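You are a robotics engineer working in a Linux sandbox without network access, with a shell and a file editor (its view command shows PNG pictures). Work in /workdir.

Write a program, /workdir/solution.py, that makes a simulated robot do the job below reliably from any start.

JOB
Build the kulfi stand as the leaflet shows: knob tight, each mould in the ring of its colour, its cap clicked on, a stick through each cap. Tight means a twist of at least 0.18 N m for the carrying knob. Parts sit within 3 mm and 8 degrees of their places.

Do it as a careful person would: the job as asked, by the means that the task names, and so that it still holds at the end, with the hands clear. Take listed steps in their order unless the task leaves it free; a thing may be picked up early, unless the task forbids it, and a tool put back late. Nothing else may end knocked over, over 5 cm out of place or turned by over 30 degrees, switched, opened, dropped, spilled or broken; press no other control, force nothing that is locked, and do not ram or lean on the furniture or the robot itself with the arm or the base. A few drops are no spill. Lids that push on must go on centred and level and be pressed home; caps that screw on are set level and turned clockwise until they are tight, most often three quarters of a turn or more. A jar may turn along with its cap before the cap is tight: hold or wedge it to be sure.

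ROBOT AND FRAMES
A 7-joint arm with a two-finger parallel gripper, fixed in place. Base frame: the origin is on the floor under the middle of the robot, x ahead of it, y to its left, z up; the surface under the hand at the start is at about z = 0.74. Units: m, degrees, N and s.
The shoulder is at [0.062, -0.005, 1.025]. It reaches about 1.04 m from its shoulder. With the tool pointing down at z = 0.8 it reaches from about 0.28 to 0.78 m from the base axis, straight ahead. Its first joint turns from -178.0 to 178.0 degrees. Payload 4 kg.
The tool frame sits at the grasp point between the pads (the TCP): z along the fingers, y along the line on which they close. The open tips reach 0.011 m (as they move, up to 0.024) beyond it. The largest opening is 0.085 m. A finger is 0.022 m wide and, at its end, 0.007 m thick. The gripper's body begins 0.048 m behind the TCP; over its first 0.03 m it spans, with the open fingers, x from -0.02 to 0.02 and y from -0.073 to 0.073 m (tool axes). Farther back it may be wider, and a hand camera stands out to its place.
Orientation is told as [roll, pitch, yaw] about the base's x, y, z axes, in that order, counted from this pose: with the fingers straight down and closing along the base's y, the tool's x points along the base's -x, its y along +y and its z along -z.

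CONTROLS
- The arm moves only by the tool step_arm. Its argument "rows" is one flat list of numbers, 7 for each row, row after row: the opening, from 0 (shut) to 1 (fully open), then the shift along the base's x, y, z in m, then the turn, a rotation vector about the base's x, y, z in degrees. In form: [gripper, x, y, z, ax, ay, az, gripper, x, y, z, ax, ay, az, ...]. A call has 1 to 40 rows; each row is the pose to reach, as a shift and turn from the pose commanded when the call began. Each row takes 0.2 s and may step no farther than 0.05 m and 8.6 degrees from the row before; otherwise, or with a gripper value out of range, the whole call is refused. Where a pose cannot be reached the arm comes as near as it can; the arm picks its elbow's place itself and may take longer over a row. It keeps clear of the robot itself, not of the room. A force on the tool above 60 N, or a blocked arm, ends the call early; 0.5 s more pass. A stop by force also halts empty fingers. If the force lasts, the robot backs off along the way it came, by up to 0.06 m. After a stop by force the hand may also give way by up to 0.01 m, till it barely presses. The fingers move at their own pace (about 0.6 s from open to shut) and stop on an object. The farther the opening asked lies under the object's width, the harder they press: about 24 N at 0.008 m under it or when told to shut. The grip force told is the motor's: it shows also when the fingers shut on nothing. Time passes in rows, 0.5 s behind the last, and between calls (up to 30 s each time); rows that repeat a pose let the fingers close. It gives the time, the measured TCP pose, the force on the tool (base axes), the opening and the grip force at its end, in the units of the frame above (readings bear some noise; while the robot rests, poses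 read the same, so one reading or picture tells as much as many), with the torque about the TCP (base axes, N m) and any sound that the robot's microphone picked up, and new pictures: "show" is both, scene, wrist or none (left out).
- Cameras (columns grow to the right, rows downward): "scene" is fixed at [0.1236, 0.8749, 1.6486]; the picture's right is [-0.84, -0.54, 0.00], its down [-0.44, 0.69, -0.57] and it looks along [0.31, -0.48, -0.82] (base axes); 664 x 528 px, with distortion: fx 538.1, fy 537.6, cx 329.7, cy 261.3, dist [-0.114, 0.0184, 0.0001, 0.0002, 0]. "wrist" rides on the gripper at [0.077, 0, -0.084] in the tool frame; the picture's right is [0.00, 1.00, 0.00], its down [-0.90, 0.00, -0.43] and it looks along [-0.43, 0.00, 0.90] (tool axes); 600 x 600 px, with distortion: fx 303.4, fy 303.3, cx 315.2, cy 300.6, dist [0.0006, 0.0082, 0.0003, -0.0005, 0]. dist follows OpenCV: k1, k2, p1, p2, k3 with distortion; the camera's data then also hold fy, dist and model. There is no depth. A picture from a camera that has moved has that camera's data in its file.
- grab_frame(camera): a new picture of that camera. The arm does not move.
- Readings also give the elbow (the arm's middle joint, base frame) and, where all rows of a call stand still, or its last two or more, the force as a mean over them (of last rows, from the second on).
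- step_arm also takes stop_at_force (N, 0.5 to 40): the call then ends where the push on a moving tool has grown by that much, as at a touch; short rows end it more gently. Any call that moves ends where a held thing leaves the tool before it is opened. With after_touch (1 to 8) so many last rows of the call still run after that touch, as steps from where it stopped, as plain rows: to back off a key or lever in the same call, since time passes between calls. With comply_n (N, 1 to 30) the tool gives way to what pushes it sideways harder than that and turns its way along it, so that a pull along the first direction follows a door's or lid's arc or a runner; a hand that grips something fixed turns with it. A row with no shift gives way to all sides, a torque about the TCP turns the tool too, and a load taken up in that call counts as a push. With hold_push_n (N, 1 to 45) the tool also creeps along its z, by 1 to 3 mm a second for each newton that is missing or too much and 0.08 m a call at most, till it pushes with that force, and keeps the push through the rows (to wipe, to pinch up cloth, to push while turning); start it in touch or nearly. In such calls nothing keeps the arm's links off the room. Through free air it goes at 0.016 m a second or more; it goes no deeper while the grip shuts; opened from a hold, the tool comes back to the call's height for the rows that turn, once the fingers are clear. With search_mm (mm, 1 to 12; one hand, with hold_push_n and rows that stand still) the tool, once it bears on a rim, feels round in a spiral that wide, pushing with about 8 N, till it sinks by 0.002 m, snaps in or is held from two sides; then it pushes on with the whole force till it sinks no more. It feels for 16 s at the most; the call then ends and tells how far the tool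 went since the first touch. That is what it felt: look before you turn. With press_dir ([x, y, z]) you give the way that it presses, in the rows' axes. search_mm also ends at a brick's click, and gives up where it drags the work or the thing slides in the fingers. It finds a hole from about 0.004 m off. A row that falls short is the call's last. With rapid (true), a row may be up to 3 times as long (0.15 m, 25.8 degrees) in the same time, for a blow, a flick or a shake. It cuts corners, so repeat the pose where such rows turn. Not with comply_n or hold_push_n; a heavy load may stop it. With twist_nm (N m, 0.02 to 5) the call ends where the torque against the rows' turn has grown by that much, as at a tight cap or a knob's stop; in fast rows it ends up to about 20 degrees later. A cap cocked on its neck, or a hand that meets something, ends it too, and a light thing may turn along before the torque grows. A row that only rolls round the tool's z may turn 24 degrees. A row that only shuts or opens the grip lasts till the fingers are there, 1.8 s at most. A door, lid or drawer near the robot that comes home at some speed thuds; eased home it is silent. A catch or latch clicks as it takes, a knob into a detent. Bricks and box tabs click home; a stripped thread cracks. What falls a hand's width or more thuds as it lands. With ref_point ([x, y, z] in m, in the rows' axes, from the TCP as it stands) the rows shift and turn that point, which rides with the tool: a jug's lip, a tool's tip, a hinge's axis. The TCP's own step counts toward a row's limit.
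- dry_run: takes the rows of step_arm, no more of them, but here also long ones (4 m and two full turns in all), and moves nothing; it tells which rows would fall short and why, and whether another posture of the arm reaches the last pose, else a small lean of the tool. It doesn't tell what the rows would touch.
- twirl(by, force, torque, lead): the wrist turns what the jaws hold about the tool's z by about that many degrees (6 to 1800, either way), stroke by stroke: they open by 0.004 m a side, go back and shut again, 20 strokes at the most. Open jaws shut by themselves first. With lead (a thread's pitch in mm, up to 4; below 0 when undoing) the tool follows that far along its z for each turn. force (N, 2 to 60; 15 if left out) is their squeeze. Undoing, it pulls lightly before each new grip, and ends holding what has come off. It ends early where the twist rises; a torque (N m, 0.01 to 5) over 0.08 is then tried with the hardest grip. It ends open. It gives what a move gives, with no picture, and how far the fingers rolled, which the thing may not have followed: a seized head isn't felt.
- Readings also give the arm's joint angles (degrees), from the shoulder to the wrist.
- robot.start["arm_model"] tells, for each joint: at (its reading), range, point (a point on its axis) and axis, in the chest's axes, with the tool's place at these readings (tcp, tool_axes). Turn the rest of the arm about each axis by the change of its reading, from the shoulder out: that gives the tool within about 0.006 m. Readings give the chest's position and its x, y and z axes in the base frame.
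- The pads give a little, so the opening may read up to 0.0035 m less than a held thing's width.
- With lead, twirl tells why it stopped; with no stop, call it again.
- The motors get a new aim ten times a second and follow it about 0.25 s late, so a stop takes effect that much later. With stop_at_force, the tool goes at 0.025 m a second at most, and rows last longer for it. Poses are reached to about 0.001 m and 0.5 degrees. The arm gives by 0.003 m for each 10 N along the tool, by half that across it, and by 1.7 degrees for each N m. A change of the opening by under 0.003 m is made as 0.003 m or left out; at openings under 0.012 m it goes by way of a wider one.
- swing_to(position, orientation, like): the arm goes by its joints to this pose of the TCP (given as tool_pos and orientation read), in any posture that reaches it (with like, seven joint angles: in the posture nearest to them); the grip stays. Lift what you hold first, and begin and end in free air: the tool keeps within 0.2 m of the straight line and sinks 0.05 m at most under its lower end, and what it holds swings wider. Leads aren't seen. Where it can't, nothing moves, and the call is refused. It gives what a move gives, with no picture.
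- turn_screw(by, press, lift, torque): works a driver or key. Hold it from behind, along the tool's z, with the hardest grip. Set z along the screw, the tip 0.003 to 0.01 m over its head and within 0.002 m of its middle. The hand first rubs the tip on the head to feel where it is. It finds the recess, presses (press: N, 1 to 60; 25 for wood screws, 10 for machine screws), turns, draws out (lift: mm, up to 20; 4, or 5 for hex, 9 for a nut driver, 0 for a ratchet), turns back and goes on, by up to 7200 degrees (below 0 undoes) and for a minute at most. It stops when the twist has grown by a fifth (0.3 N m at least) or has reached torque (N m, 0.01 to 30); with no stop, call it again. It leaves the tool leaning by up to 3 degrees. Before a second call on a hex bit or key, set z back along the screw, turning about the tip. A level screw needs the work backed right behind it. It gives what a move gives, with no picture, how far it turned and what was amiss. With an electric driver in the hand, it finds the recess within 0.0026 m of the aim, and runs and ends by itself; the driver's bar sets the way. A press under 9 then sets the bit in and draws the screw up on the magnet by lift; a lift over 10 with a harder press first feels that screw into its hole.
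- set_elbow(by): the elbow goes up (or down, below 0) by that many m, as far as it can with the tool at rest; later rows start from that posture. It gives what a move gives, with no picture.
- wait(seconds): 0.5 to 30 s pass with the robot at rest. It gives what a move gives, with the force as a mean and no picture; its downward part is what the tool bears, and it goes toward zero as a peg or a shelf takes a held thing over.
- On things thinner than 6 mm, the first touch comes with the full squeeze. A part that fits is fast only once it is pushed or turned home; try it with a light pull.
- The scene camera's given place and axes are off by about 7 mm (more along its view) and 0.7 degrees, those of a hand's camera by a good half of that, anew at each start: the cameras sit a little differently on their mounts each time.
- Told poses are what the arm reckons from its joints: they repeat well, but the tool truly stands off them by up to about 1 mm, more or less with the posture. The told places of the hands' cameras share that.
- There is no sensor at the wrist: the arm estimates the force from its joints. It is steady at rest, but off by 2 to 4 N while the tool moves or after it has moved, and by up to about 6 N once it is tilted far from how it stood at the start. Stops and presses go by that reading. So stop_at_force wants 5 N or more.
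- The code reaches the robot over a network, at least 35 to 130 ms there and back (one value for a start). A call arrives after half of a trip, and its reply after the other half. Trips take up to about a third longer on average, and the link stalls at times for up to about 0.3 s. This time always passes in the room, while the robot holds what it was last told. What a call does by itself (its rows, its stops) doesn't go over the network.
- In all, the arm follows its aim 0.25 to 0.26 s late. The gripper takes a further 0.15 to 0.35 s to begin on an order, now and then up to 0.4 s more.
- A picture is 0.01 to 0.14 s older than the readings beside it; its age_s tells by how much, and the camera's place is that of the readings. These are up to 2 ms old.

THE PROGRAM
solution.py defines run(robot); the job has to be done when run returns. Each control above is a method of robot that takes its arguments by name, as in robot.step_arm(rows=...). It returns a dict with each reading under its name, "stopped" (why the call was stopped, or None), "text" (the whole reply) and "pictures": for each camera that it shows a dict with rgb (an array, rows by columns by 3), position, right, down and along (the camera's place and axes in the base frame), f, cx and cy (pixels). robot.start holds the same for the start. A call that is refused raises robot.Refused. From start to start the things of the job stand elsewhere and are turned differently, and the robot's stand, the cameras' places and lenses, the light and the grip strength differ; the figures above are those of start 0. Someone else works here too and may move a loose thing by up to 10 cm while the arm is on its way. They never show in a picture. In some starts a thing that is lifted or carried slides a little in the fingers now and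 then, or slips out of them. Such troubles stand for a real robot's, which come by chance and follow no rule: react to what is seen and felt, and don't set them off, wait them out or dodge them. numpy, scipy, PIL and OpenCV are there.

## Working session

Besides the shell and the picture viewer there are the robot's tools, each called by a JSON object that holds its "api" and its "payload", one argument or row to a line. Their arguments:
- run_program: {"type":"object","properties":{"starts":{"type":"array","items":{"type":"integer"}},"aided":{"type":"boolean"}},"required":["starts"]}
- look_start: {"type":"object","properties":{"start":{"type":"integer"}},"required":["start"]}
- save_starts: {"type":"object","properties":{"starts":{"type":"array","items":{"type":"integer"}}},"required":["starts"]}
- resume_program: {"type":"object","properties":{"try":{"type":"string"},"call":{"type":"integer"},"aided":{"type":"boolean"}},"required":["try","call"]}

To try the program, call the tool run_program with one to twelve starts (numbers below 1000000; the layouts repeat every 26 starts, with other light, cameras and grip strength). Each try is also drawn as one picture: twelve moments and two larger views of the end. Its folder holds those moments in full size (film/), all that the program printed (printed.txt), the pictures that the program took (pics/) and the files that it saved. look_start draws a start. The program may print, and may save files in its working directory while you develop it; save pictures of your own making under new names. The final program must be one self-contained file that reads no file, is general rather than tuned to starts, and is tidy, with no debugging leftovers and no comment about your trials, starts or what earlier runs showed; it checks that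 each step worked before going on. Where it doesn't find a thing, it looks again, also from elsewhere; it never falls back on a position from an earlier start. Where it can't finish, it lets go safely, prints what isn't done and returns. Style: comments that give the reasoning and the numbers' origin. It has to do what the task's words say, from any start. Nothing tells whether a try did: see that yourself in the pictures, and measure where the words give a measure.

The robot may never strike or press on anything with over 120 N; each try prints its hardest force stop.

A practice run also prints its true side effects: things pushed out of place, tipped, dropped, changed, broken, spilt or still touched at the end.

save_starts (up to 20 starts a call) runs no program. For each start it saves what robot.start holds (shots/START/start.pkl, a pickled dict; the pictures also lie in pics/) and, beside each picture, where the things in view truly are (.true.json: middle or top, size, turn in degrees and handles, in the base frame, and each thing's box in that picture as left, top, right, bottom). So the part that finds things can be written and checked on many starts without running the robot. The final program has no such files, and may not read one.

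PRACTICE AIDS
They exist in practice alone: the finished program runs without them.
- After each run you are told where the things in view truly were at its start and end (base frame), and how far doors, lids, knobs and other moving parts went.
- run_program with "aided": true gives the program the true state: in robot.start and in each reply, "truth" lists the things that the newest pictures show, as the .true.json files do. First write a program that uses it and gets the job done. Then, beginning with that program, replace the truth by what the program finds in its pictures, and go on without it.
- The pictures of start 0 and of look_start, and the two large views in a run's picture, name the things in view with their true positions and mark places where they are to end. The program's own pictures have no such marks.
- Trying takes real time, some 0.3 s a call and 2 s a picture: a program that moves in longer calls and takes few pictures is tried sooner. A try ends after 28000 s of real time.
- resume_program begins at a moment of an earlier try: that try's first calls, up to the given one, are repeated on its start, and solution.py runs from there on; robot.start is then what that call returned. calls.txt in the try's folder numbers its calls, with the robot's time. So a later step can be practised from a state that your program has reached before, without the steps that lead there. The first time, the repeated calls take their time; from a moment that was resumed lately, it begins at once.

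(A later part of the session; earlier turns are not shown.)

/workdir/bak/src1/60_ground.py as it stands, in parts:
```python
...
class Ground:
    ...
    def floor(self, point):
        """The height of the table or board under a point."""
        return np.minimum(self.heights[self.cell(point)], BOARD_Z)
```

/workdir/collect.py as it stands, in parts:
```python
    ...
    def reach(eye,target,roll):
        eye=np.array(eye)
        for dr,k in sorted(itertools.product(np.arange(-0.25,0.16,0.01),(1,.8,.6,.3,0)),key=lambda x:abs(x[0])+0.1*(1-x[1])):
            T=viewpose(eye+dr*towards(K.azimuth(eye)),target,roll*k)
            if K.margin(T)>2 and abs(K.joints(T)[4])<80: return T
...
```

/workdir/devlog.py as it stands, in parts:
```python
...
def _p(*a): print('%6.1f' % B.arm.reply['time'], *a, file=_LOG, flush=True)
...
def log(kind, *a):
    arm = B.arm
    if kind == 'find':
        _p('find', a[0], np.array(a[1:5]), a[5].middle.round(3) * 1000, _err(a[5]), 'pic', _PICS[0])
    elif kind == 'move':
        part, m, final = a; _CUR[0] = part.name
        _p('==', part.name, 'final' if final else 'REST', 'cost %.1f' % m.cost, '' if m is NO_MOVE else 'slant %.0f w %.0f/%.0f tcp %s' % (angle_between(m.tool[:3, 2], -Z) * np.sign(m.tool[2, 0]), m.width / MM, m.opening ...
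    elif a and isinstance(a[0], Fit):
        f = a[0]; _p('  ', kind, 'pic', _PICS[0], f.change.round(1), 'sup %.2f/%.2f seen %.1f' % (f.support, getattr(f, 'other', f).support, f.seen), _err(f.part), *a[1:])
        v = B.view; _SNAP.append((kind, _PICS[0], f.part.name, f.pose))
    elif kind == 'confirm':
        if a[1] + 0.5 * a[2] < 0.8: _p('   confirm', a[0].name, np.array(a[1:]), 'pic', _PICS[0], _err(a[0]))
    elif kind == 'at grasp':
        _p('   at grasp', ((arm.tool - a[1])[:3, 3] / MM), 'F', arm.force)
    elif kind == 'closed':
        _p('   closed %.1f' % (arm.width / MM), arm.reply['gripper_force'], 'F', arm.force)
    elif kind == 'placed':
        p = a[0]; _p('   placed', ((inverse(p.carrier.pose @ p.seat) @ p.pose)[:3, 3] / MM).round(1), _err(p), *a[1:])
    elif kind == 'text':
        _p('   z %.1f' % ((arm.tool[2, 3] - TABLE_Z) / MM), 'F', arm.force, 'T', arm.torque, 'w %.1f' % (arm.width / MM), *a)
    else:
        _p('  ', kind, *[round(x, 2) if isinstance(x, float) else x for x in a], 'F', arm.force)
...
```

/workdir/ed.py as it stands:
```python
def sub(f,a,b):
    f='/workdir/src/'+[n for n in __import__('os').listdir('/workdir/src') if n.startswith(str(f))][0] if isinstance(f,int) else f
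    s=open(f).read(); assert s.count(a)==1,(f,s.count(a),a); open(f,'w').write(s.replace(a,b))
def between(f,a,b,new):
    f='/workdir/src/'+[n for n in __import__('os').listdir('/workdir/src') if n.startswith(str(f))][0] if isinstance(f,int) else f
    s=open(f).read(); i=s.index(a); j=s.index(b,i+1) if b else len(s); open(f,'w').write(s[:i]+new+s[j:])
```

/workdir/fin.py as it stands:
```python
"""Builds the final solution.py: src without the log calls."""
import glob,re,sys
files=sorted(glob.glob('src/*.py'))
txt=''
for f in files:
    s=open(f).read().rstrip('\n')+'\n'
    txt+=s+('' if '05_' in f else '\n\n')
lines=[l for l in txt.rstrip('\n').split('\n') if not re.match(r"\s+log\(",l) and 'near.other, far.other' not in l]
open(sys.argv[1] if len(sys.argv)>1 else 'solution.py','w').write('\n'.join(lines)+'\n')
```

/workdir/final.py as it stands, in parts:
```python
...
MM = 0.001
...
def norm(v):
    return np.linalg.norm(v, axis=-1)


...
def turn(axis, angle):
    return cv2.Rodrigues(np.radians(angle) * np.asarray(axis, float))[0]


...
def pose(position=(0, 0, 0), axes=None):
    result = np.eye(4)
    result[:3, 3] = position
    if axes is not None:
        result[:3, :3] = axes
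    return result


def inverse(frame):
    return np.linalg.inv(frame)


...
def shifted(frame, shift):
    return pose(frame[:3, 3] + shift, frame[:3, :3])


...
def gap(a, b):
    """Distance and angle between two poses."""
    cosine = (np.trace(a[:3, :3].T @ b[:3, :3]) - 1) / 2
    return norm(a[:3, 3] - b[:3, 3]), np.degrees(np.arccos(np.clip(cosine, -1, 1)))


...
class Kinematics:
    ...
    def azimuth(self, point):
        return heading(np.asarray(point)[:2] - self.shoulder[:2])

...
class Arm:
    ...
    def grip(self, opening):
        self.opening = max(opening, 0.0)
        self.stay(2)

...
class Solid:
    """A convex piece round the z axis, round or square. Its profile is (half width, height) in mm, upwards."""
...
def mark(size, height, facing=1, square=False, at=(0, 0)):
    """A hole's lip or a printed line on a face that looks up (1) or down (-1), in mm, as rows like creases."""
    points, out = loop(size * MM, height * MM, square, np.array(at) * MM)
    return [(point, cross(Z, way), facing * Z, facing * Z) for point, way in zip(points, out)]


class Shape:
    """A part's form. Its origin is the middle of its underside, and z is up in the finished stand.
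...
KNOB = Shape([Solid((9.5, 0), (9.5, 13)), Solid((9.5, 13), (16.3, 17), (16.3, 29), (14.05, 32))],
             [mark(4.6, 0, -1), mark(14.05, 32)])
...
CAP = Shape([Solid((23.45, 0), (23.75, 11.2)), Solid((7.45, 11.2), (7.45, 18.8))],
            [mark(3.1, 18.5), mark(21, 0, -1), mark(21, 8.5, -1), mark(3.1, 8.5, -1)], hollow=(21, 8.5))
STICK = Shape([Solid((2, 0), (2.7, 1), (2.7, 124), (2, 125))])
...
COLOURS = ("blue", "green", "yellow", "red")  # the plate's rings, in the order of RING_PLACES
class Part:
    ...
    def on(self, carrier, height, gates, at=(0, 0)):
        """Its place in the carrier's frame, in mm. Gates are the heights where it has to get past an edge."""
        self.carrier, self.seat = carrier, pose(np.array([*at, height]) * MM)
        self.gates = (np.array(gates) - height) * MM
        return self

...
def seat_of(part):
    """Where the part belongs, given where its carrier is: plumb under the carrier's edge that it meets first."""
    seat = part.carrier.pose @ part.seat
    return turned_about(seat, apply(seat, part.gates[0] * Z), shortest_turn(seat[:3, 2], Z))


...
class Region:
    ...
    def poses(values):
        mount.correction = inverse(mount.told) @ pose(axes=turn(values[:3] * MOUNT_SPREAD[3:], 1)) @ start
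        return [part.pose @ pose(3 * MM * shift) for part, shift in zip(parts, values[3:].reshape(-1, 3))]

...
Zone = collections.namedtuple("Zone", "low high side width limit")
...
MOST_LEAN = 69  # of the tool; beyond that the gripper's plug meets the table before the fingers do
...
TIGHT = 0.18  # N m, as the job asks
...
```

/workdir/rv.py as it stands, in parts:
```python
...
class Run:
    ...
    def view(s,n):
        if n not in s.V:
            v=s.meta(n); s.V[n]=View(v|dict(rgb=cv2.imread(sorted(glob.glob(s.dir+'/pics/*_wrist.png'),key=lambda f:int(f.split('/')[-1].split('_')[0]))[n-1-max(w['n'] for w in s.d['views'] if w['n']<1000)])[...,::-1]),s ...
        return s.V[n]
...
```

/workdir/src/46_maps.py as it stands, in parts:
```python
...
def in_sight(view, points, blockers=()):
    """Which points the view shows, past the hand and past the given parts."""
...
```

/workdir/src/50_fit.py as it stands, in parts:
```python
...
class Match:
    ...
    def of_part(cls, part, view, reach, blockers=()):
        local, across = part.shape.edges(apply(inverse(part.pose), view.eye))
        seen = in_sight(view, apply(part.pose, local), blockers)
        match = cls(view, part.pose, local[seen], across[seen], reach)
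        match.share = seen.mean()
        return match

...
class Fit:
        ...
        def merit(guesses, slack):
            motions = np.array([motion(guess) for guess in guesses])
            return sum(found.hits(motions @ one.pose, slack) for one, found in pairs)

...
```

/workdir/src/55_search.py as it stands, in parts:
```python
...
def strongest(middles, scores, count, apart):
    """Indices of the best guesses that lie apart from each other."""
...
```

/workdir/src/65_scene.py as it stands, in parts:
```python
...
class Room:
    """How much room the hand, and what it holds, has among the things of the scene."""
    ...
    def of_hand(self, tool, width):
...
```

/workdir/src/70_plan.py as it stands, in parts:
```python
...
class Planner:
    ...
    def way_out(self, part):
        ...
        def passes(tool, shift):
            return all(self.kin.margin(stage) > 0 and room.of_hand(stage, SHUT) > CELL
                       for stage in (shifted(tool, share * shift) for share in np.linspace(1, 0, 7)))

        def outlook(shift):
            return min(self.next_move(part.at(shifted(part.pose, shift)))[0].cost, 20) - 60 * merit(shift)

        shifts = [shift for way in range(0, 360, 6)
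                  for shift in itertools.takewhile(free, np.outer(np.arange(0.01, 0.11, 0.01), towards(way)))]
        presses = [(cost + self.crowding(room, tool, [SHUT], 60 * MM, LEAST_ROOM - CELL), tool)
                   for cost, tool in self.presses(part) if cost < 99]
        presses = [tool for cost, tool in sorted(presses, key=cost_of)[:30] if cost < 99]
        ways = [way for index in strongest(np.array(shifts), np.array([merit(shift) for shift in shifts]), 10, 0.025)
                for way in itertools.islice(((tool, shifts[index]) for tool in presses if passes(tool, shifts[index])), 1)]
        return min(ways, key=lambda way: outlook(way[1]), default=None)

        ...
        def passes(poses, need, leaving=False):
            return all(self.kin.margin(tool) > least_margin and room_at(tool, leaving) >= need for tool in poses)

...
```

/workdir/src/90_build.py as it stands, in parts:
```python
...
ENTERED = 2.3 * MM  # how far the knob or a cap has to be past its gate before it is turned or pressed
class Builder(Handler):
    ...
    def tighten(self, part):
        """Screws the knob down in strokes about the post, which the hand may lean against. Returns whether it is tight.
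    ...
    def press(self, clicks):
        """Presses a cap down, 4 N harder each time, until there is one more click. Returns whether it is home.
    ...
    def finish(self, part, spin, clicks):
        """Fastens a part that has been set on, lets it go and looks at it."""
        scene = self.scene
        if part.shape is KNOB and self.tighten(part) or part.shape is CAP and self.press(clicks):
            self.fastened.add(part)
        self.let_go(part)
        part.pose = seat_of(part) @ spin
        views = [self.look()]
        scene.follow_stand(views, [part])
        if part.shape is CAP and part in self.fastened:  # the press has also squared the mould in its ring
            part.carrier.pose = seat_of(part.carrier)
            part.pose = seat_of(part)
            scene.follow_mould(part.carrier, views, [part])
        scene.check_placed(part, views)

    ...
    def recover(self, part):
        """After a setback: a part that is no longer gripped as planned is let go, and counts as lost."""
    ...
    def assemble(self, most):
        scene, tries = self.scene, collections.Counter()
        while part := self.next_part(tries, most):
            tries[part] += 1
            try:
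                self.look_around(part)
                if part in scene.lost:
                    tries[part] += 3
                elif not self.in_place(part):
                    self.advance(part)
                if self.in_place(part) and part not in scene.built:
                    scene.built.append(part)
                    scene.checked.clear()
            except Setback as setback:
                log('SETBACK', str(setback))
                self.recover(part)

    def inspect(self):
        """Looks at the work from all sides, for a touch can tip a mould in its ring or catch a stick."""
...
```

```bash
cd /workdir && cat src/55_search.py src/60_ground.py
```

```text
# ---------------------------------------------------------------- finding parts

PROBES = 48  # edge points in a template
SLANT_STEP = 4.0  # degrees between templates


@functools.cache
def templates(shape):
    """Edge points (from the middle) and tangents of the round pieces, for each angle between axis and sight.

    Also how much each template counts: one with more edges explains more of a picture.
    """
    rows, lengths = [], []
    for slant in np.radians(np.arange(SLANT_STEP / 2, 180, SLANT_STEP)):
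        eye = shape.middle + 0.3 * np.array([np.sin(slant), 0, np.cos(slant)])
        points, across = shape.edges(eye, round_only=True)
        chosen = np.linspace(0, len(points) - 1, PROBES).astype(int)
        rows.append([points[chosen] - shape.middle, unit(np.cross(across, points - eye))[chosen]])
        lengths.append(len(points))
    return np.array(rows, np.float32), np.array(lengths) / max(lengths)


def template_scores(part, views, middles, axes, slack):
    """For many guesses at once: how far the share of edges that are met within slack lies above chance."""
    table, worth = templates(part.shape)
    hits, counts = np.zeros(len(middles)), np.zeros(len(middles))
    for view, first in itertools.product(views, range(0, len(middles), 2000)):
        places = apply(inverse(view.camera), middles[first:first + 2000])
        shown = np.flatnonzero(pick(open_sight(view), view.pixels(places)) * (norm(places) < view.range))
        places, up = places[shown], axes[first + shown] @ view.camera[:3, :3]
        side = unit(np.cross(places, up))
        slants = (np.degrees(np.arccos(np.clip(-(unit(places) * up).sum(1), -0.9999, 1))) / SLANT_STEP).astype(int)
        frames = np.stack([np.cross(side, up), side, up], 1).astype(np.float32)
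        points, tangents = (table[slants] @ frames[:, None]).swapaxes(0, 1)
        points += places[:, None].astype(np.float32)
        pixels = view.pixels(points)
        along = tangents[..., :2] * points[..., 2:] - points[..., :2] * tangents[..., 2:]
        ways = np.round(np.arctan2(along[..., 0], -along[..., 1]) * (EDGE_WAYS / np.pi)).astype(int) % EDGE_WAYS
        cell = cells(view.rgb, pixels)
        allowed = 1.2 + slack * view.focal[0] / places[:, 2:]
        hit = np.maximum(1 - (edge_gaps(view)[(ways, *cell)] / (4 * allowed)) ** 2, 0)
        if part.plain:
            hit *= np.where(paint_gaps(view, part.paints[0])[cell] < allowed + 1, 1, 0.3)
        seen = open_sight(view)[cell]
        hits[first + shown] += ((hit - CHANCE) * seen).sum(1) * worth[slants]
        counts[first + shown] += seen.sum(1)
    return hits / np.maximum(counts + 0.3 * PROBES, 1.8 * PROBES)  # one view alone proves little


def resting_axes(shape):
    """Where a loose part's axis may point: it stands, is propped on an edge, is upside down or lies."""
    def cone(tilt, count):
        return [turn(towards(way), tilt) @ Z for way in np.arange(count) * 360 / count]
    if shape is STICK:
        return [Z] + cone(90, 90)[:45]
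    if shape is SPACER:
        return [Z] + cone(90, 20)[:10]
    if shape.radius > 50 * MM:
        return [Z] + (cone(9, 6) + cone(20, 10) if shape is not STAND else [])
    return [Z, -Z] + (cone(22, 6) + cone(160, 6) + cone(90, 12) if shape is CAP else cone(85, 20))


def likely_places(part, views, places):
    """Those of the places where most views that look there show the part's paints."""
    votes, counts = np.zeros(len(places)), np.zeros(len(places))
    for view in views:
        local = apply(inverse(view.camera), places).astype(np.float32)
        cell = cells(view.rgb, view.pixels(local))
        seen = open_sight(view)[cell] * (norm(local) < view.range)
        near = [paint_gaps(view, paint)[cell] * local[:, 2] / view.focal[0] < part.paint_gap for paint in part.paints]
        votes += seen * (np.mean(near, axis=0) > 0.7)
        counts += seen
    return places[(votes >= 2) & (votes > 0.6 * counts)]


def vacant(places, others):
    """Which places no known part takes up. A stick is so thin that guesses 1 cm off may still mean that stick."""
    free = np.ones(len(places), bool)
    for other in others:
        free &= other.shape.distance(apply(inverse(other.pose), places)) > (10 if other.shape is STICK else 2) * MM
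    return free


def strongest(middles, scores, count, apart):
    """Indices of the best guesses that lie apart from each other."""
    left, chosen = np.argsort(-scores), []
    while len(left) and len(chosen) < count:
        chosen.append(left[0])
        left = left[norm(middles[left] - middles[left[0]]) > apart]
    return chosen


def resting_guesses(part, views, region, step, axes, highest):
    """Middles and axes for every likely place and way of resting, with the underside between the table and highest."""
    shape = part.shape
    axes = np.array(resting_axes(shape) if axes is None else axes)
    depths = -((shape.surface - shape.middle) @ np.c_[norm(axes[:, :2]), 0 * axes[:, 2], axes[:, 2]].T).min(0)
    levels = np.arange(TABLE_Z + depths.min(), highest + depths.max(), 5 * MM)
    resting = (levels[:, None] - depths > TABLE_Z - 3 * MM) & (levels[:, None] - depths < highest)
    for z, fitting in zip(levels[resting.any(1)], resting[resting.any(1)]):
        places = likely_places(part, views, region.grid(step, z).reshape(-1, 3))
        yield np.repeat(places, fitting.sum(), axis=0), np.tile(axes[fitting], (len(places), 1))


@cached
def wood_lines(view):
    """Straight edges of something wooden, each as the rays to its two ends, in the camera's frame."""
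    red = np.uint8(np.clip(150 * balanced(view)[..., 0], 0, 255))
    blue = np.uint8(np.clip(200 * balanced(view)[..., 2], 0, 255))
    found = [cv2.createLineSegmentDetector().detect(image)[0] for image in (red, blue)]
    ends = np.vstack([np.zeros((1, 2, 2))] + [lines.reshape(-1, 2, 2) for lines in found if lines is not None])
    lens = np.array([[view.focal[0], 0, view.centre[0]], [0, view.focal[1], view.centre[1]], [0, 0, 1]])
    rays = unit(np.insert(cv2.undistortPoints(ends.reshape(-1, 1, 2), lens, view.dist).reshape(-1, 2, 2), 2, 1, axis=2))
    return rays[(norm(ends[:, 0] - ends[:, 1]) > 20) & (pick(paint_gaps(view, "wood"), ends.mean(1)) < 3)]


def line_guesses(views, region):
    """Middles and axes for a stick at any slant and height: where a line of one view meets a line of another."""
    for first, second in itertools.permutations(views, 2):
        rays, others = (wood_lines(view) @ view.camera[:3, :3].T for view in (first, second))
        normals = np.cross(others[:, 0], others[:, 1])
        depths = normals @ (second.eye - first.eye) / (rays @ normals.T + 1e-12)
        a, b = np.moveaxis(first.eye + depths[..., None] * rays[:, :, None], 1, 0)
        cosines = np.einsum("ijk,jek->ije", unit((a + b) / 2 - second.eye), others)
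        meet = ((cosines.min(2) > (others[:, 0] * others[:, 1]).sum(1)) & (norm(a - b) < 1.1 * STICK.height)
                & (np.abs(a[..., 2] - TABLE_Z - 0.09) < 0.095) & region.holds(a))
        for end, way in ((a[meet], unit(b - a)[meet]), (b[meet], unit(a - b)[meet])):
            yield end + STICK.height / 2 * way, way * np.where(way[:, 2:] < 0, -1, 1)


def rough_poses(part, views, region, others, count, axes=None, highest=TABLE_Z + 20 * MM, before=()):
    """The best guesses at the part's pose: all are scored, then the best are jittered and scored ever more strictly.

    Edges of the boards look much like a fallen stick, so for that, what the views before its fall show does not count.
    """
    shape, rng = part.shape, np.random.default_rng(0)
    step = 6 * MM if shape.radius > 50 * MM else 4 * MM if part.plain else 3 * MM
    fallen_stick = shape is STICK and axes is None
    guesses = [*resting_guesses(part, views, region, step, axes, highest), *line_guesses(views * fallen_stick, region)]
    middles, ups = map(np.vstack, zip(*guesses))
    scores = template_scores(part, views, middles, ups, step)
    kept = np.flatnonzero(scores > 0.03)
    kept = kept[vacant(middles[kept], others)]
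    middles, ups, scores = middles[kept], ups[kept], scores[kept]
    if fallen_stick:
        scores -= np.maximum(template_scores(part, before, middles, ups, step), 0) * (ups[:, 2] < 0.97)
    chosen = strongest(middles, scores, 8 * count + 8, 1.2 * step)
    middles, ups, scores = middles[chosen], ups[chosen], scores[chosen]
    for size in step * np.array([0.8, 0.6, 0.45, 0.3, 0.2]) if chosen else ():
        jitter = rng.normal(0, 0.7 * size, (2, len(middles), 60, 3)) * (np.arange(60) > 0)[:, None]
        middles, ups = middles[:, None] + jitter[0], unit(ups[:, None] + 1.5 * jitter[1] / shape.bound)
        scores = template_scores(part, views, middles.reshape(-1, 3), ups.reshape(-1, 3), size).reshape(-1, 60)
        best = np.arange(len(scores)), scores.argmax(1)
        middles, ups, scores = middles[best], ups[best], scores[best] * vacant(middles[best], others)
    return [(pose(middles[i] - shape.height / 2 * ups[i], shortest_turn(Z, ups[i])), scores[i])
            for i in strongest(middles, scores, count, 12 * MM)]


class Region:
    """A rectangle of the table: a level frame and the half sizes along its x and y."""

    def __init__(self, frame, half):
        self.frame, self.half = frame, np.array(half)

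    def grid(self, step, z):
        x, y = np.meshgrid(*[np.arange(-half, half + step / 2, step) for half in self.half], indexing="ij")
        return apply(self.frame, np.stack([x, y, np.full_like(x, z - self.frame[2, 3])], -1))

    def holds(self, point):
        return (np.abs(apply(inverse(self.frame), point)[..., :2]) < self.half).all(-1)

    def grown(self, by):
        return Region(self.frame, self.half + by)


def best_spin(part, views, others):
    """The pose turned about its axis so that square sides, dimples and coloured rings lie where they show."""
    def score(frame):
        matches = [Match.of_part(part.at(frame), view, 2, others) for view in views]
        return sum((match.support(1.2) - CHANCE).sum() for match in matches)

    def turned(frame, angles):
        return [frame @ pose(axes=turn(Z, angle)) for angle in angles]

    best = max(turned(part.pose, range(0, 90, 4)), key=score)
    if part.shape is PLATE:
        best = max(turned(best, range(0, 360, 90)), key=lambda frame: paint_share(part.at(frame), views, others))
    return best


def paint_share(part, views, others=()):
    """How much of what should have the part's paint does."""
    if part.shape is PLATE:
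        patches = [(colour, loop(24.7 * MM, 5 * MM, False, np.array(at) * MM)[0])
                   for colour, at in zip(COLOURS, RING_PLACES)]
    elif part.shape is SPACER:  # its side mirrors what is around, but its ends are grey
        patches = [("grey", loop(7.2 * MM, SPACER.height * (part.pose[2, 2] > 0), False)[0])]
    elif part.shape is STAND:
        patches = [("grey", loop(50 * MM, 10 * MM, False)[0])]
    else:
        patches = [(part.paints[-1], part.shape.middle + 0.75 * (part.shape.surface[::5] - part.shape.middle))]
    found = [np.zeros(0)]
    for view, (paint, points) in itertools.product(views, patches):
        points = apply(part.pose, points)
        found.append(pick(paint_gaps(view, paint), view.project(points[in_sight(view, points, others)])) <= 1)
    return np.concatenate(found).sum() / (sum(map(len, found)) + 1)


def showing(part, views, count=6):
    """The nearest views that show some of the part."""
    points = apply(part.pose, part.shape.surface[::len(part.shape.surface) // 30])
    views = [view for view in views if norm(view.eye - part.middle) < view.range and in_sight(view, points).mean() > 0.3]
    return sorted(views, key=lambda view: norm(view.eye - part.middle))[:count]


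def settle(part, views, others):
    """The close fit of a loose part. What is nearly level is taken as level, unless a tilt fits clearly better."""
    spin = 4 * part.shape.keyed
    if stands_in_holder(part):
        part = part.at(pose([*part.middle[:2], BOARD_Z]))
        part = Fit(part, views, (4, 4, 0, 0, 0, 0), [*others, holder_of(part)], wide=True).part
        return Fit(part, views, (2, 2, 0.3, 1, 1, 0), [*others, holder_of(part)])
    free = track(part, views, (3, 3, 3, 4, 4, spin), (3, 3, 3, 6, 6, spin), others, axes=part.pose[:3, :3])
    lying = abs(free.part.tilt - 90) < 3.5  # a stick with one end on a board slopes by more
    if 30 < free.part.tilt < 150 and not lying:
        return free
    axis = free.pose[:3, 2]
    level = turned_about(free.pose, free.part.middle, shortest_turn(axis, unit(axis * (1 - Z if lying else Z))))
    flat = Fit(part.at(level), views, (3, 3, 3, 0, 0, 4 if lying else spin), others)
    return flat if flat.support > free.support - 0.04 else free


def hole_brightness(cap, views):
    """How bright the pictures are at the upper end of the cap's hole, which ought to be dark."""
    end = apply(cap.pose, (CAP.height if cap.tilt < 90 else CAP.hollow[1]) * Z)
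    return np.mean([sample(smooth(view), view.project(end)).max() for view in views])


def holds_up(fit, views, others):
    """Real parts have over half of their edges met, and most of their paint."""
    return fit.support > 0.45 and fit.seen > 1.3 and paint_share(fit.part, views, others) > 0.55


def find(part, views, region, others, **search):
    """The pose of the best guess that holds up in a close fit, or None."""
    for frame, score in rough_poses(part, views, region, others, 4, **search):
        guess = part.at(frame)
        near = showing(guess, views)
        if score < 0.1 or len(near) < 2:
            continue
        guesses = [guess]
        if part.shape.keyed:
            guess = Fit(guess, near, (3, 3, 3, 3, 3, 0), others).part
            guesses = [guess.at(best_spin(guess, near[:4], others))]
        elif part.shape is CAP:  # its body, 11 mm high, looks much the same either way up
            guesses.append(guess.at(frame @ pose(11 * MM * Z, turn(X, 180))))
        fit = min((settle(guess, near, others) for guess in guesses), key=lambda fit: hole_brightness(fit.part, near))
        log('find', part.name, score, fit.support, paint_share(fit.part, near, others), fit.seen, fit.part)
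        if holds_up(fit, near, others) and vacant([fit.part.middle], others)[0]:
            return fit.pose
    return None


def find_on_carrier(part, views, others):
    """The pose of a part that was let go over its seat, and has slid home or caught on a gate; or None."""
    fits = []
    for height in (0, *part.gates):
        guess = part.at(shifted(seat_of(part), height * Z))
        near = showing(guess, views, 4)
        if len(near) > 1:
            guess = guess.at(best_spin(guess, near, others)) if part.shape.keyed else guess
            fit = track(guess, near, (1, 1, 1, 1, 1, 3 * part.shape.keyed), (1.5, 1.5, 3, 4, 4, 0), others)
            fits += [fit] * bool(holds_up(fit, near, others))
    return max(fits, key=lambda fit: fit.support).pose if fits else None
# ---------------------------------------------------------------- the table and what else is on it

CELL = 5 * MM


def seen_as(views, points, mask_of, parts=()):
    """For each point, how many views show it within the mask, and how many show it at all."""
    hits, counts = np.zeros(len(points)), np.zeros(len(points))
    for view in views:
        free = blanked(open_sight(view), view, parts)
        cell = cells(view.rgb, view.project(points))
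        hits += free[cell] * mask_of(view)[cell]
        counts += free[cell]
    return hits, counts


def wooden(view):
    return paint_gaps(view, "wood") < 0


@cached
def bare(view):
    """Where the table shows. It is some 4 % greener than the leaflet, the steel and the floor."""
    red, green, blue = np.moveaxis(cv2.GaussianBlur(balanced(view), (0, 0), 2.5), 2, 0)
    mask = (np.abs(green - 0.7 * red - 0.3 * blue) < 0.025 * green) & (np.abs(red - blue) < 0.07 * green)
    return cv2.morphologyEx(np.uint8(mask), cv2.MORPH_OPEN, np.ones((7, 7), np.uint8)) > 0


def patches(mask, least):
    """The cells, as (column, row), of each patch in the mask that is larger than least square metres."""
    labels, count = ndimage.label(ndimage.binary_opening(mask, np.ones((5, 5))))
    found = [np.argwhere(labels.T == label + 1).astype(np.int32) for label in range(count)]
    return [patch for patch in found if len(patch) * CELL ** 2 > least]


def board_cells(views, grid, parts=()):
    """The cells of a level grid that lie on a board: a rectangle of wood within the table's outline."""
    def mostly(mask_of, share):
        hits, counts = seen_as(views, grid.reshape(-1, 3), mask_of, parts)
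        return (hits > share * counts).reshape(grid.shape[:2])

    table, boards = patches(mostly(bare, 0.3), 0.05), np.zeros(grid.shape[:2], np.uint8)
    for patch in patches(ndimage.binary_closing(mostly(wooden, 0.45), iterations=2), 0.005) if table else ():
        if cv2.pointPolygonTest(cv2.convexHull(np.vstack(table)), patch.mean(0), True) * CELL > 0.03:
            cv2.fillConvexPoly(boards, np.round(cv2.boxPoints(cv2.minAreaRect(patch))).astype(np.int32), 1)
    return boards > 0


def work_area(views, kin):
    """The rectangle round the two boards, its x pointing away from the robot; None if no board shows."""
    grid = Region(pose([*kin.shoulder[:2], TABLE_Z]), (1.05, 1.05)).grid(CELL, BOARD_Z)
    boards = grid[board_cells(views, grid) & (norm(grid[..., :2] - kin.shoulder[:2]) > 0.28)]
    if not len(boards):
        return None
    middle, sides, angle = cv2.minAreaRect(boards[:, :2].astype(np.float32))
    away = kin.azimuth(middle) + wrap(angle + 90 * (sides[0] > sides[1]) - kin.azimuth(middle), 180)
    return Region(pose([*middle, TABLE_Z], turn(Z, away)), np.sort(sides) / 2)


class Ground:
    """Heights of all that is not a part of the job: bare table, boards, and clutter such as leaflet and cloth."""

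    STEEPEST = 1.45  # the leaflet leans back at 53 degrees

    def __init__(self, views, region, parts):
        self.region = region
        grid = region.grid(CELL, TABLE_Z)
        size = grid.shape[:2]
        table, shown = (count.reshape(size) for count in seen_as(views, grid.reshape(-1, 3), bare, parts))
        boards = board_cells(views, region.grid(CELL, BOARD_Z), parts)
        self.bare = (table > 0.15 * shown) & ~boards
        self.floor = np.where(ndimage.binary_erosion(boards, iterations=3), BOARD_Z, TABLE_Z)  # where that is certain

        # Clutter rises from its near edge, up to the lowest line of sight that passes over it on to the table.
        clutter = ndimage.binary_opening((shown > 0) & ~self.bare & ~boards & ~self.under(parts), np.ones((5, 5)))
        clutter = ndimage.binary_closing(clutter, np.ones((7, 7))) & (np.cumsum(self.bare, axis=0) > 10)
        row = np.indices(size)[0]
        rise = (self.STEEPEST * CELL * (row - 0.5 - np.maximum.accumulate(row * ~clutter)))[clutter]
        for height in np.arange(0.30, 0.015, -0.01):
            passed, _ = seen_as(views, grid[clutter] + height * Z, bare)
            rise = np.where((passed > 0) | (height == 0.30), np.minimum(rise, height), rise)
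        grid[boards, 2] = BOARD_Z
        grid[clutter, 2] += rise
        self.grid, self.boards, self.clutter = grid, grid[boards], grid[clutter]

    def cell(self, point):
        index = np.round((apply(inverse(self.region.frame), point)[..., :2] + self.region.half) / CELL).astype(int)
        return tuple(np.moveaxis(np.clip(index, 0, np.array(self.bare.shape) - 1), -1, 0))

    def under(self, parts):
        covered = np.zeros_like(self.bare)
        for part in parts:
            covered[self.cell(apply(part.pose, part.shape.surface))] = True
        return covered
```

```bash
cd /workdir && awk 'length > 120 && $0 !~ /^ +log\(/ {print FILENAME":"FNR": "$0}' src/*.py
```

```text
src/20_arm.py:75:     """Moves the tool through poses. Rows count from the pose last commanded, which is not told: aim keeps track of it."""
src/42_parts.py:11: SPACER = Shape([Solid((8.85, 0), (8.85, 42.6))], [mark(size, *end) for size in (5.75, 8.42) for end in ((42.6, 1), (0, -1))])
src/42_parts.py:99:     caps = [Part(f"{colour} cap", CAP, (colour,), 1 * MM).on(mould, 64, (72,)) for colour, mould in zip(COLOURS, moulds)]
src/50_fit.py:132:     """The fit within the usual spread, unless one within the unusual is clearly better: the more so, the less is seen."""
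src/55_search.py:212:     views = [view for view in views if norm(view.eye - part.middle) < view.range and in_sight(view, points).mean() > 0.3]
src/65_scene.py:119:         fit = track(part, views, (1.5, 1.5, 0.5, tilt, tilt, 2 * spin), (5, 5, 0.7, 3 * tilt, 3 * tilt, 6 * spin), others)
src/70_plan.py:10:          STICK: [Zone(85, 124, 2, 5.4, 96), Zone(85, 124, 2, 5.4, 109), Zone(50, 75, 2, 5.4, 0), Zone(72, 97, 2, 5.4, 0)]}
src/70_plan.py:61:         if part.shape is STICK:  # the camera would see its tip from the side, which tells little, or behind its other end
src/70_plan.py:117:         margin = -99 if lean > MOST_LEAN + leeway else min(self.kin.margin(tool), self.kin.margin(shifted(tool, rise * Z)))
src/70_plan.py:159:         """The cheapest of the goals for a part as it is held, or None. The leeway is for a grip a little off its plan."""
src/70_plan.py:169:         seats = [(0, seat_of(part) @ pose(axes=turn(Z, spin))) for spin in range(0, 360, 90 if part.shape.keyed else 10)]
src/70_plan.py:175:         """Places on free table, for a new grip. What is laid down points to the side, so that both its ends can be reached."""
src/70_plan.py:186:             ways += [(*way, range(0, 360, 15)) for way in ((2, 30, 1), (3, 45, 1), (4, 57, 5), (6, 57, 15), (15, 180, 0))]
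src/70_plan.py:193:                        pose(spots[index], turn(Z, self.kin.azimuth(spots[index]) + spin)) @ lie @ pose(axes=turn(Z, roll)))
src/70_plan.py:216:         """Poses, with their costs, in which the shut fingertips bear on the part; leaning, with an edge across its axis."""
src/70_plan.py:221:         for spot, spin, lean, roll, aside in itertools.product(spots, range(0, 360, 90), range(-45, 46, 15), (-12, 0, 12),
src/70_plan.py:258:                 for way in itertools.islice(((tool, shifts[index]) for tool in presses if passes(tool, shifts[index])), 1)]
src/80_look.py:48:         if distance > 1.6 * MM or angle > 0.9:  # in free air the arm does better, so the aim is not what it was taken for
src/90_build.py:55:         if gap(target, move.start @ move.tool)[1] > 2 and Room(scene, [part]).of_hand(shifted(target, 2 * MM * Z), move.opening) < 0:
src/90_build.py:64:             # The tips have to get below its middle, 2.7 mm up. The camera is not good enough for that: feel for the floor.
src/90_build.py:97:         """Measures where the part sits in the fingers. It can slide and swivel on the pads, but not leave their plane."""
src/90_build.py:200:             if offset == 0 or min(room.of_hand(tool, self.grip_width), room.of_part(self.held.shape, tool @ self.held.pose)) > 0.01:
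src/90_build.py:216:             return shifted(seat_of(part) @ spin @ pose(axes=turn(Z, twist)) @ inverse(self.held.pose), bias + height * Z)
src/90_build.py:232:             past = {KNOB: gate - ENTERED, CAP: gate - ENTERED, STICK: 15 * MM}.get(part.shape, max(stop + 2.5 * MM, 4.5 * MM))
src/90_build.py:261:         drop as the fingers open after a stroke: under 0.1 N m for a loose knob, and scattered by 0.1 N m for a firm one.
src/90_build.py:318:         """Stands a tipped mould upright in its ring again by its cap, turned as far as the hand needs it to have room."""
src/90_build.py:404:         """The part in the hand, or else the leaflet's next; of a kind, the far places come first, while there is room."""
```

```bash
cd /workdir && export OMP_NUM_THREADS=1 OPENBLAS_NUM_THREADS=1 && python - <<'E'
from ed import *
sub(20,'"""Moves the tool through poses. Rows count from the pose last commanded, which is not told: aim keeps track of it."""','"""Moves the tool through poses. Rows count from the pose last commanded, which is not told, so aim tracks it."""')
sub(42,'SPACER = Shape([Solid((8.85, 0), (8.85, 42.6))], [mark(','SPACER = Shape([Solid((8.85, 0), (8.85, 42.6))],\n               [mark(')
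sub(42,'.on(mould, 64, (72,)) for colour, mould in zip(COLOURS, moulds)]','.on(mould, 64, (72,))\n            for colour, mould in zip(COLOURS, moulds)]')
sub(50,'"""The fit within the usual spread, unless one within the unusual is clearly better: the more so, the less is seen."""','"""The fit within the usual spread, unless one within the unusual is better: by the more, the less is seen."""')
sub(55,'    views = [view for view in views if norm(view.eye - part.middle) < view.range and in_sight(view, points).mean() > 0.3]','    views = [view for view in views\n             if norm(view.eye - part.middle) < view.range and in_sight(view, points).mean() > 0.3]')
sub(65,'(5, 5, 0.7, 3 * tilt, 3 * tilt, 6 * spin), others)','(5, 5, 0.7, 3 * tilt, 3 * tilt, 6 * spin),\n                    others)')
sub(70,'Zone(50, 75, 2, 5.4, 0), Zone(72, 97, 2, 5.4, 0)]}','Zone(50, 75, 2, 5.4, 0),\n                 Zone(72, 97, 2, 5.4, 0)]}')
sub(70,'# the camera would see its tip from the side, which tells little, or behind its other end','# its tip would be seen from the side, which tells little, or behind its other end')
sub(70,'''        margin = -99 if lean > MOST_LEAN + leeway else min(self.kin.margin(tool), self.kin.margin(shifted(tool, rise * Z)))
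''','''        if lean > MOST_LEAN + leeway:
            return np.inf
        margin = min(self.kin.margin(tool), self.kin.margin(shifted(tool, rise * Z)))
''')
sub(70,'or None. The leeway is for a grip a little off its plan."""','or None. The leeway is for a grip off its plan."""')
sub(70,'''        seats = [(0, seat_of(part) @ pose(axes=turn(Z, spin))) for spin in range(0, 360, 90 if part.shape.keyed else 10)]
''','''        spins = range(0, 360, 90 if part.shape.keyed else 10)
        seats = [(0, seat_of(part) @ pose(axes=turn(Z, spin))) for spin in spins]
''')
sub(70,'"""Places on free table, for a new grip. What is laid down points to the side, so that both its ends can be reached."""','"""Places on free table, for a new grip. What is laid down points sideways, to leave both ends in reach."""')
sub(70,'''            ways += [(*way, range(0, 360, 15)) for way in ((2, 30, 1), (3, 45, 1), (4, 57, 5), (6, 57, 15), (15, 180, 0))]''','''            ways += [(*way, range(0, 360, 15))
                     for way in ((2, 30, 1), (3, 45, 1), (4, 57, 5), (6, 57, 15), (15, 180, 0))]''')
sub(70,'''                       pose(spots[index], turn(Z, self.kin.azimuth(spots[index]) + spin)) @ lie @ pose(axes=turn(Z, roll)))''','''                       pose(spots[index], turn(Z, self.kin.azimuth(spots[index]) + spin))
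                       @ lie @ pose(axes=turn(Z, roll)))''')
sub(70,'"""Poses, with their costs, in which the shut fingertips bear on the part; leaning, with an edge across its axis."""','"""Poses, with costs, in which the shut fingertips bear on the part; leaning, with an edge across its axis."""')
sub(70,'''range(-45, 46, 15), (-12, 0, 12),
                                                               (-4, 0, 4)):''','''range(-45, 46, 15),
                                                               (-12, 0, 12), (-4, 0, 4)):''')
sub(70,'''        ways = [way for index in strongest(np.array(shifts), np.array([merit(shift) for shift in shifts]), 10, 0.025)
                for way in itertools.islice(((tool, shifts[index]) for tool in presses if passes(tool, shifts[index])), 1)]
''','''        best = [shifts[index] for index in strongest(np.array(shifts), np.array([*map(merit, shifts)]), 10, 0.025)]
        ways = [way for shift in best
                for way in itertools.islice(((tool, shift) for tool in presses if passes(tool, shift)), 1)]
''')
sub(80,'# in free air the arm does better, so the aim is not what it was taken for','# in free air the arm does better, so aim has lost track')
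sub(90,'''        if gap(target, move.start @ move.tool)[1] > 2 and Room(scene, [part]).of_hand(shifted(target, 2 * MM * Z), move.opening) < 0:''','''        if (gap(target, move.start @ move.tool)[1] > 2
                and Room(scene, [part]).of_hand(shifted(target, 2 * MM * Z), move.opening) < 0):''')
sub(90,'# The tips have to get below its middle, 2.7 mm up. The camera is not good enough for that: feel for the floor.','# The tips have to get below its middle, 2.7 mm up. The camera is too coarse for that: feel for the floor.')
sub(90,'"""Measures where the part sits in the fingers. It can slide and swivel on the pads, but not leave their plane."""','"""Measures where the part sits in the fingers. It can slide and swivel, but not leave the pads\' plane."""')
sub(90,'''            if offset == 0 or min(room.of_hand(tool, self.grip_width), room.of_part(self.held.shape, tool @ self.held.pose)) > 0.01:''','''            least = min(room.of_hand(tool, self.grip_width), room.of_part(self.held.shape, tool @ self.held.pose))
            if offset == 0 or least > 10 * MM:''')
sub(90,'''            return shifted(seat_of(part) @ spin @ pose(axes=turn(Z, twist)) @ inverse(self.held.pose), bias + height * Z)''','''            seat = seat_of(part) @ spin @ pose(axes=turn(Z, twist))
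            return shifted(seat @ inverse(self.held.pose), bias + height * Z)''')
sub(90,'''            past = {KNOB: gate - ENTERED, CAP: gate - ENTERED, STICK: 15 * MM}.get(part.shape, max(stop + 2.5 * MM, 4.5 * MM))
''','''            entered = {KNOB: gate - ENTERED, CAP: gate - ENTERED, STICK: 15 * MM}
            past = entered.get(part.shape, max(stop + 2.5 * MM, 4.5 * MM))  # a higher stop means that it has caught
''')
sub(90,'''        drop as the fingers open after a stroke: under 0.1 N m for a loose knob, and scattered by 0.1 N m for a firm one.''','''        drop as the fingers open after a stroke: under 0.1 N m for a loose knob, scattered by 0.1 N m for a firm one.''')
sub(90,'by its cap, turned as far as the hand needs it to have room."""','by its cap, turned as far as gives the hand room."""')
sub(90,'''"""The part in the hand, or else the leaflet's next; of a kind, the far places come first, while there is room."""''','''"""The part in the hand, or else the leaflet's next; of a kind, far places come first, while there is room."""''')
sub(90,'''            except Setback as setback:
                log('SETBACK', str(setback))
                self.recover(part)
''','''            except Setback as setback:
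                log('SETBACK', str(setback))
                print(f"Setback with the {part.name}: {setback}.")
                self.recover(part)
''')
sub(90,'''        except Setback as setback:
            print(f"Stopped: {setback}.")''','''        except Exception as trouble:  # whatever it is, the hand still has to let go and come away
            print(f"Stopped: {trouble!r}.")''')
E
sed -n '/def tighten/,/def press/p' src/90_build.py; grep -n "stopped short" src/*.py
```

```text
    def tighten(self, part):
        """Screws the knob down in strokes about the post, which the hand may lean against. Returns whether it is tight.

        The torque reading wanders by 0.15 N m while the arm moves, so a stop by it proves nothing. What counts is its
        drop as the fingers open after a stroke: under 0.1 N m for a loose knob, scattered by 0.1 N m for a firm one.
        The pads slip, or the stand turns along, before the thread comes to harm.
        """
        arm, room, start = self.arm, Room(self.scene), self.arm.tool
        axis = apply(start, self.held.middle * [1, 0, 1])
        way_down = max((start @ self.held.pose - seat_of(part))[2, 3], 0)

        def tool_at(angle, turned, push=0.0):
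            sunk = min(turned / 360 * PITCH, way_down) + push * arm.GIVE
            return shifted(turned_about(start, axis, turn(Z, angle)), -sunk * Z)

        def free(angle):
            return (self.kin.margin(tool_at(angle, 0)) > -3
                    and room.of_hand(tool_at(angle, np.inf), self.grip_width + LET_GO) > 3 * MM)

        end, begin = ([0, *itertools.takewhile(free, range(step, 41 * step, step))][-1] for step in (-8, 8))
        angle, turned, twists = 0, 0, []
        while begin - end >= 32 and turned < 360 * (way_down / PITCH + 3) and len(twists) < 10:
            if angle - end < (8 if twists else 32):
                arm.grip(self.grip_width + LET_GO)
                arm.through([tool_at(back, turned) for back in range(angle, begin + 1, 8)], swing=8.2)
                angle = begin
            self.squeeze()
            if not twists:  # while it is loose, as far as the wrist goes
                stroke = range(angle, end, -8)
                arm.through([tool_at(on, turned + angle - on, 2) for on in stroke], swing=8.2, twist_nm=0.2)
                reached = min(stroke, key=lambda on: gap(tool_at(on, 0), arm.tool)[1])
                angle, turned = reached, turned + angle - reached
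            # A slow last bit; the push holds the stand against turning along.
            arm.through([tool_at(on, turned, 4) for on in (angle, angle - 8, angle - 8)], swing=3)
            angle, turned, wound = angle - 8, turned + 8, arm.torque[2]
            arm.grip(self.grip_width + LET_GO)
            twists.append(wound - arm.torque[2])
            log('text', 'stroke', turned, angle, round(twists[-1], 2))
            arm.line(tool_at(angle, turned))
            if np.mean(twists) < 0.1:
                twists.clear()
            if len(twists) >= 4 and np.mean(twists[-4:]) > TIGHT + 0.05:
                return True
        return len(twists) >= 8 and np.mean(twists[2:]) > TIGHT

    def press(self, clicks):
src/80_look.py:52:            raise Setback(f"the arm stopped short ({self.arm.reply['stopped']})")
```

```bash
cd /workdir && export OMP_NUM_THREADS=1 OPENBLAS_NUM_THREADS=1 && python - <<'E'
from ed import *
sub(90,'''"""Screws the knob down in strokes about the post, which the hand may lean against. Returns whether it is tight.
''','''"""Screws the knob down in strokes about the post's axis, to which the hand may be slanted. Returns its twist.
''')
sub(90,'''                return True
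        return len(twists) >= 8 and np.mean(twists[2:]) > TIGHT
''','''                return np.mean(twists[-4:])
        return np.mean(twists[2:]) if len(twists) >= 8 else 0.0
''')
sub(90,'''        if part.shape is KNOB and self.tighten(part) or part.shape is CAP and self.press(clicks):
            self.fastened.add(part)
''','''        if part.shape is KNOB and (twist := self.tighten(part)) > TIGHT:
            print(f"The knob is tightened to {twist:.2f} N m.")
            self.fastened.add(part)
        elif part.shape is CAP and self.press(clicks):
            self.fastened.add(part)
''')
sub(90,'''            print(f"Stopped: {trouble!r}.")''','''            log('exc')
            print(f"Stopped: {trouble!r}.")''')
sub('/workdir/devlog.py',"    if kind == 'find':","    if kind == 'exc':\n        _p(_tb.format_exc())\n    elif kind == 'find':")
E
python fin.py && python chk.py; awk 'length > 120' solution.py | wc -l; wc -l solution.py; grep -n -i -E "\blog\(|pickle|open\(|truth|trial|debug|print\(" solution.py; mkdir -p bak/c12 && cp -r src devlog.py solution.py bak/c12/
```

```text
unused global run
0
2549 solution.py
1015:    best = np.argmax(np.log(np.add(rim, 3)).mean(0) + 0.25 * likeness - np.abs(swings) @ [0.01, 0.03])
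2445:            print(f"The knob is tightened to {twist:.2f} N m.")
2501:                print(f"Setback with the {part.name}: {setback}.")
2547:            print(f"Stopped: {trouble!r}.")
2549:    print(f"Not done: {', '.join(undone)}." if undone else "The kulfi stand is built.")
```

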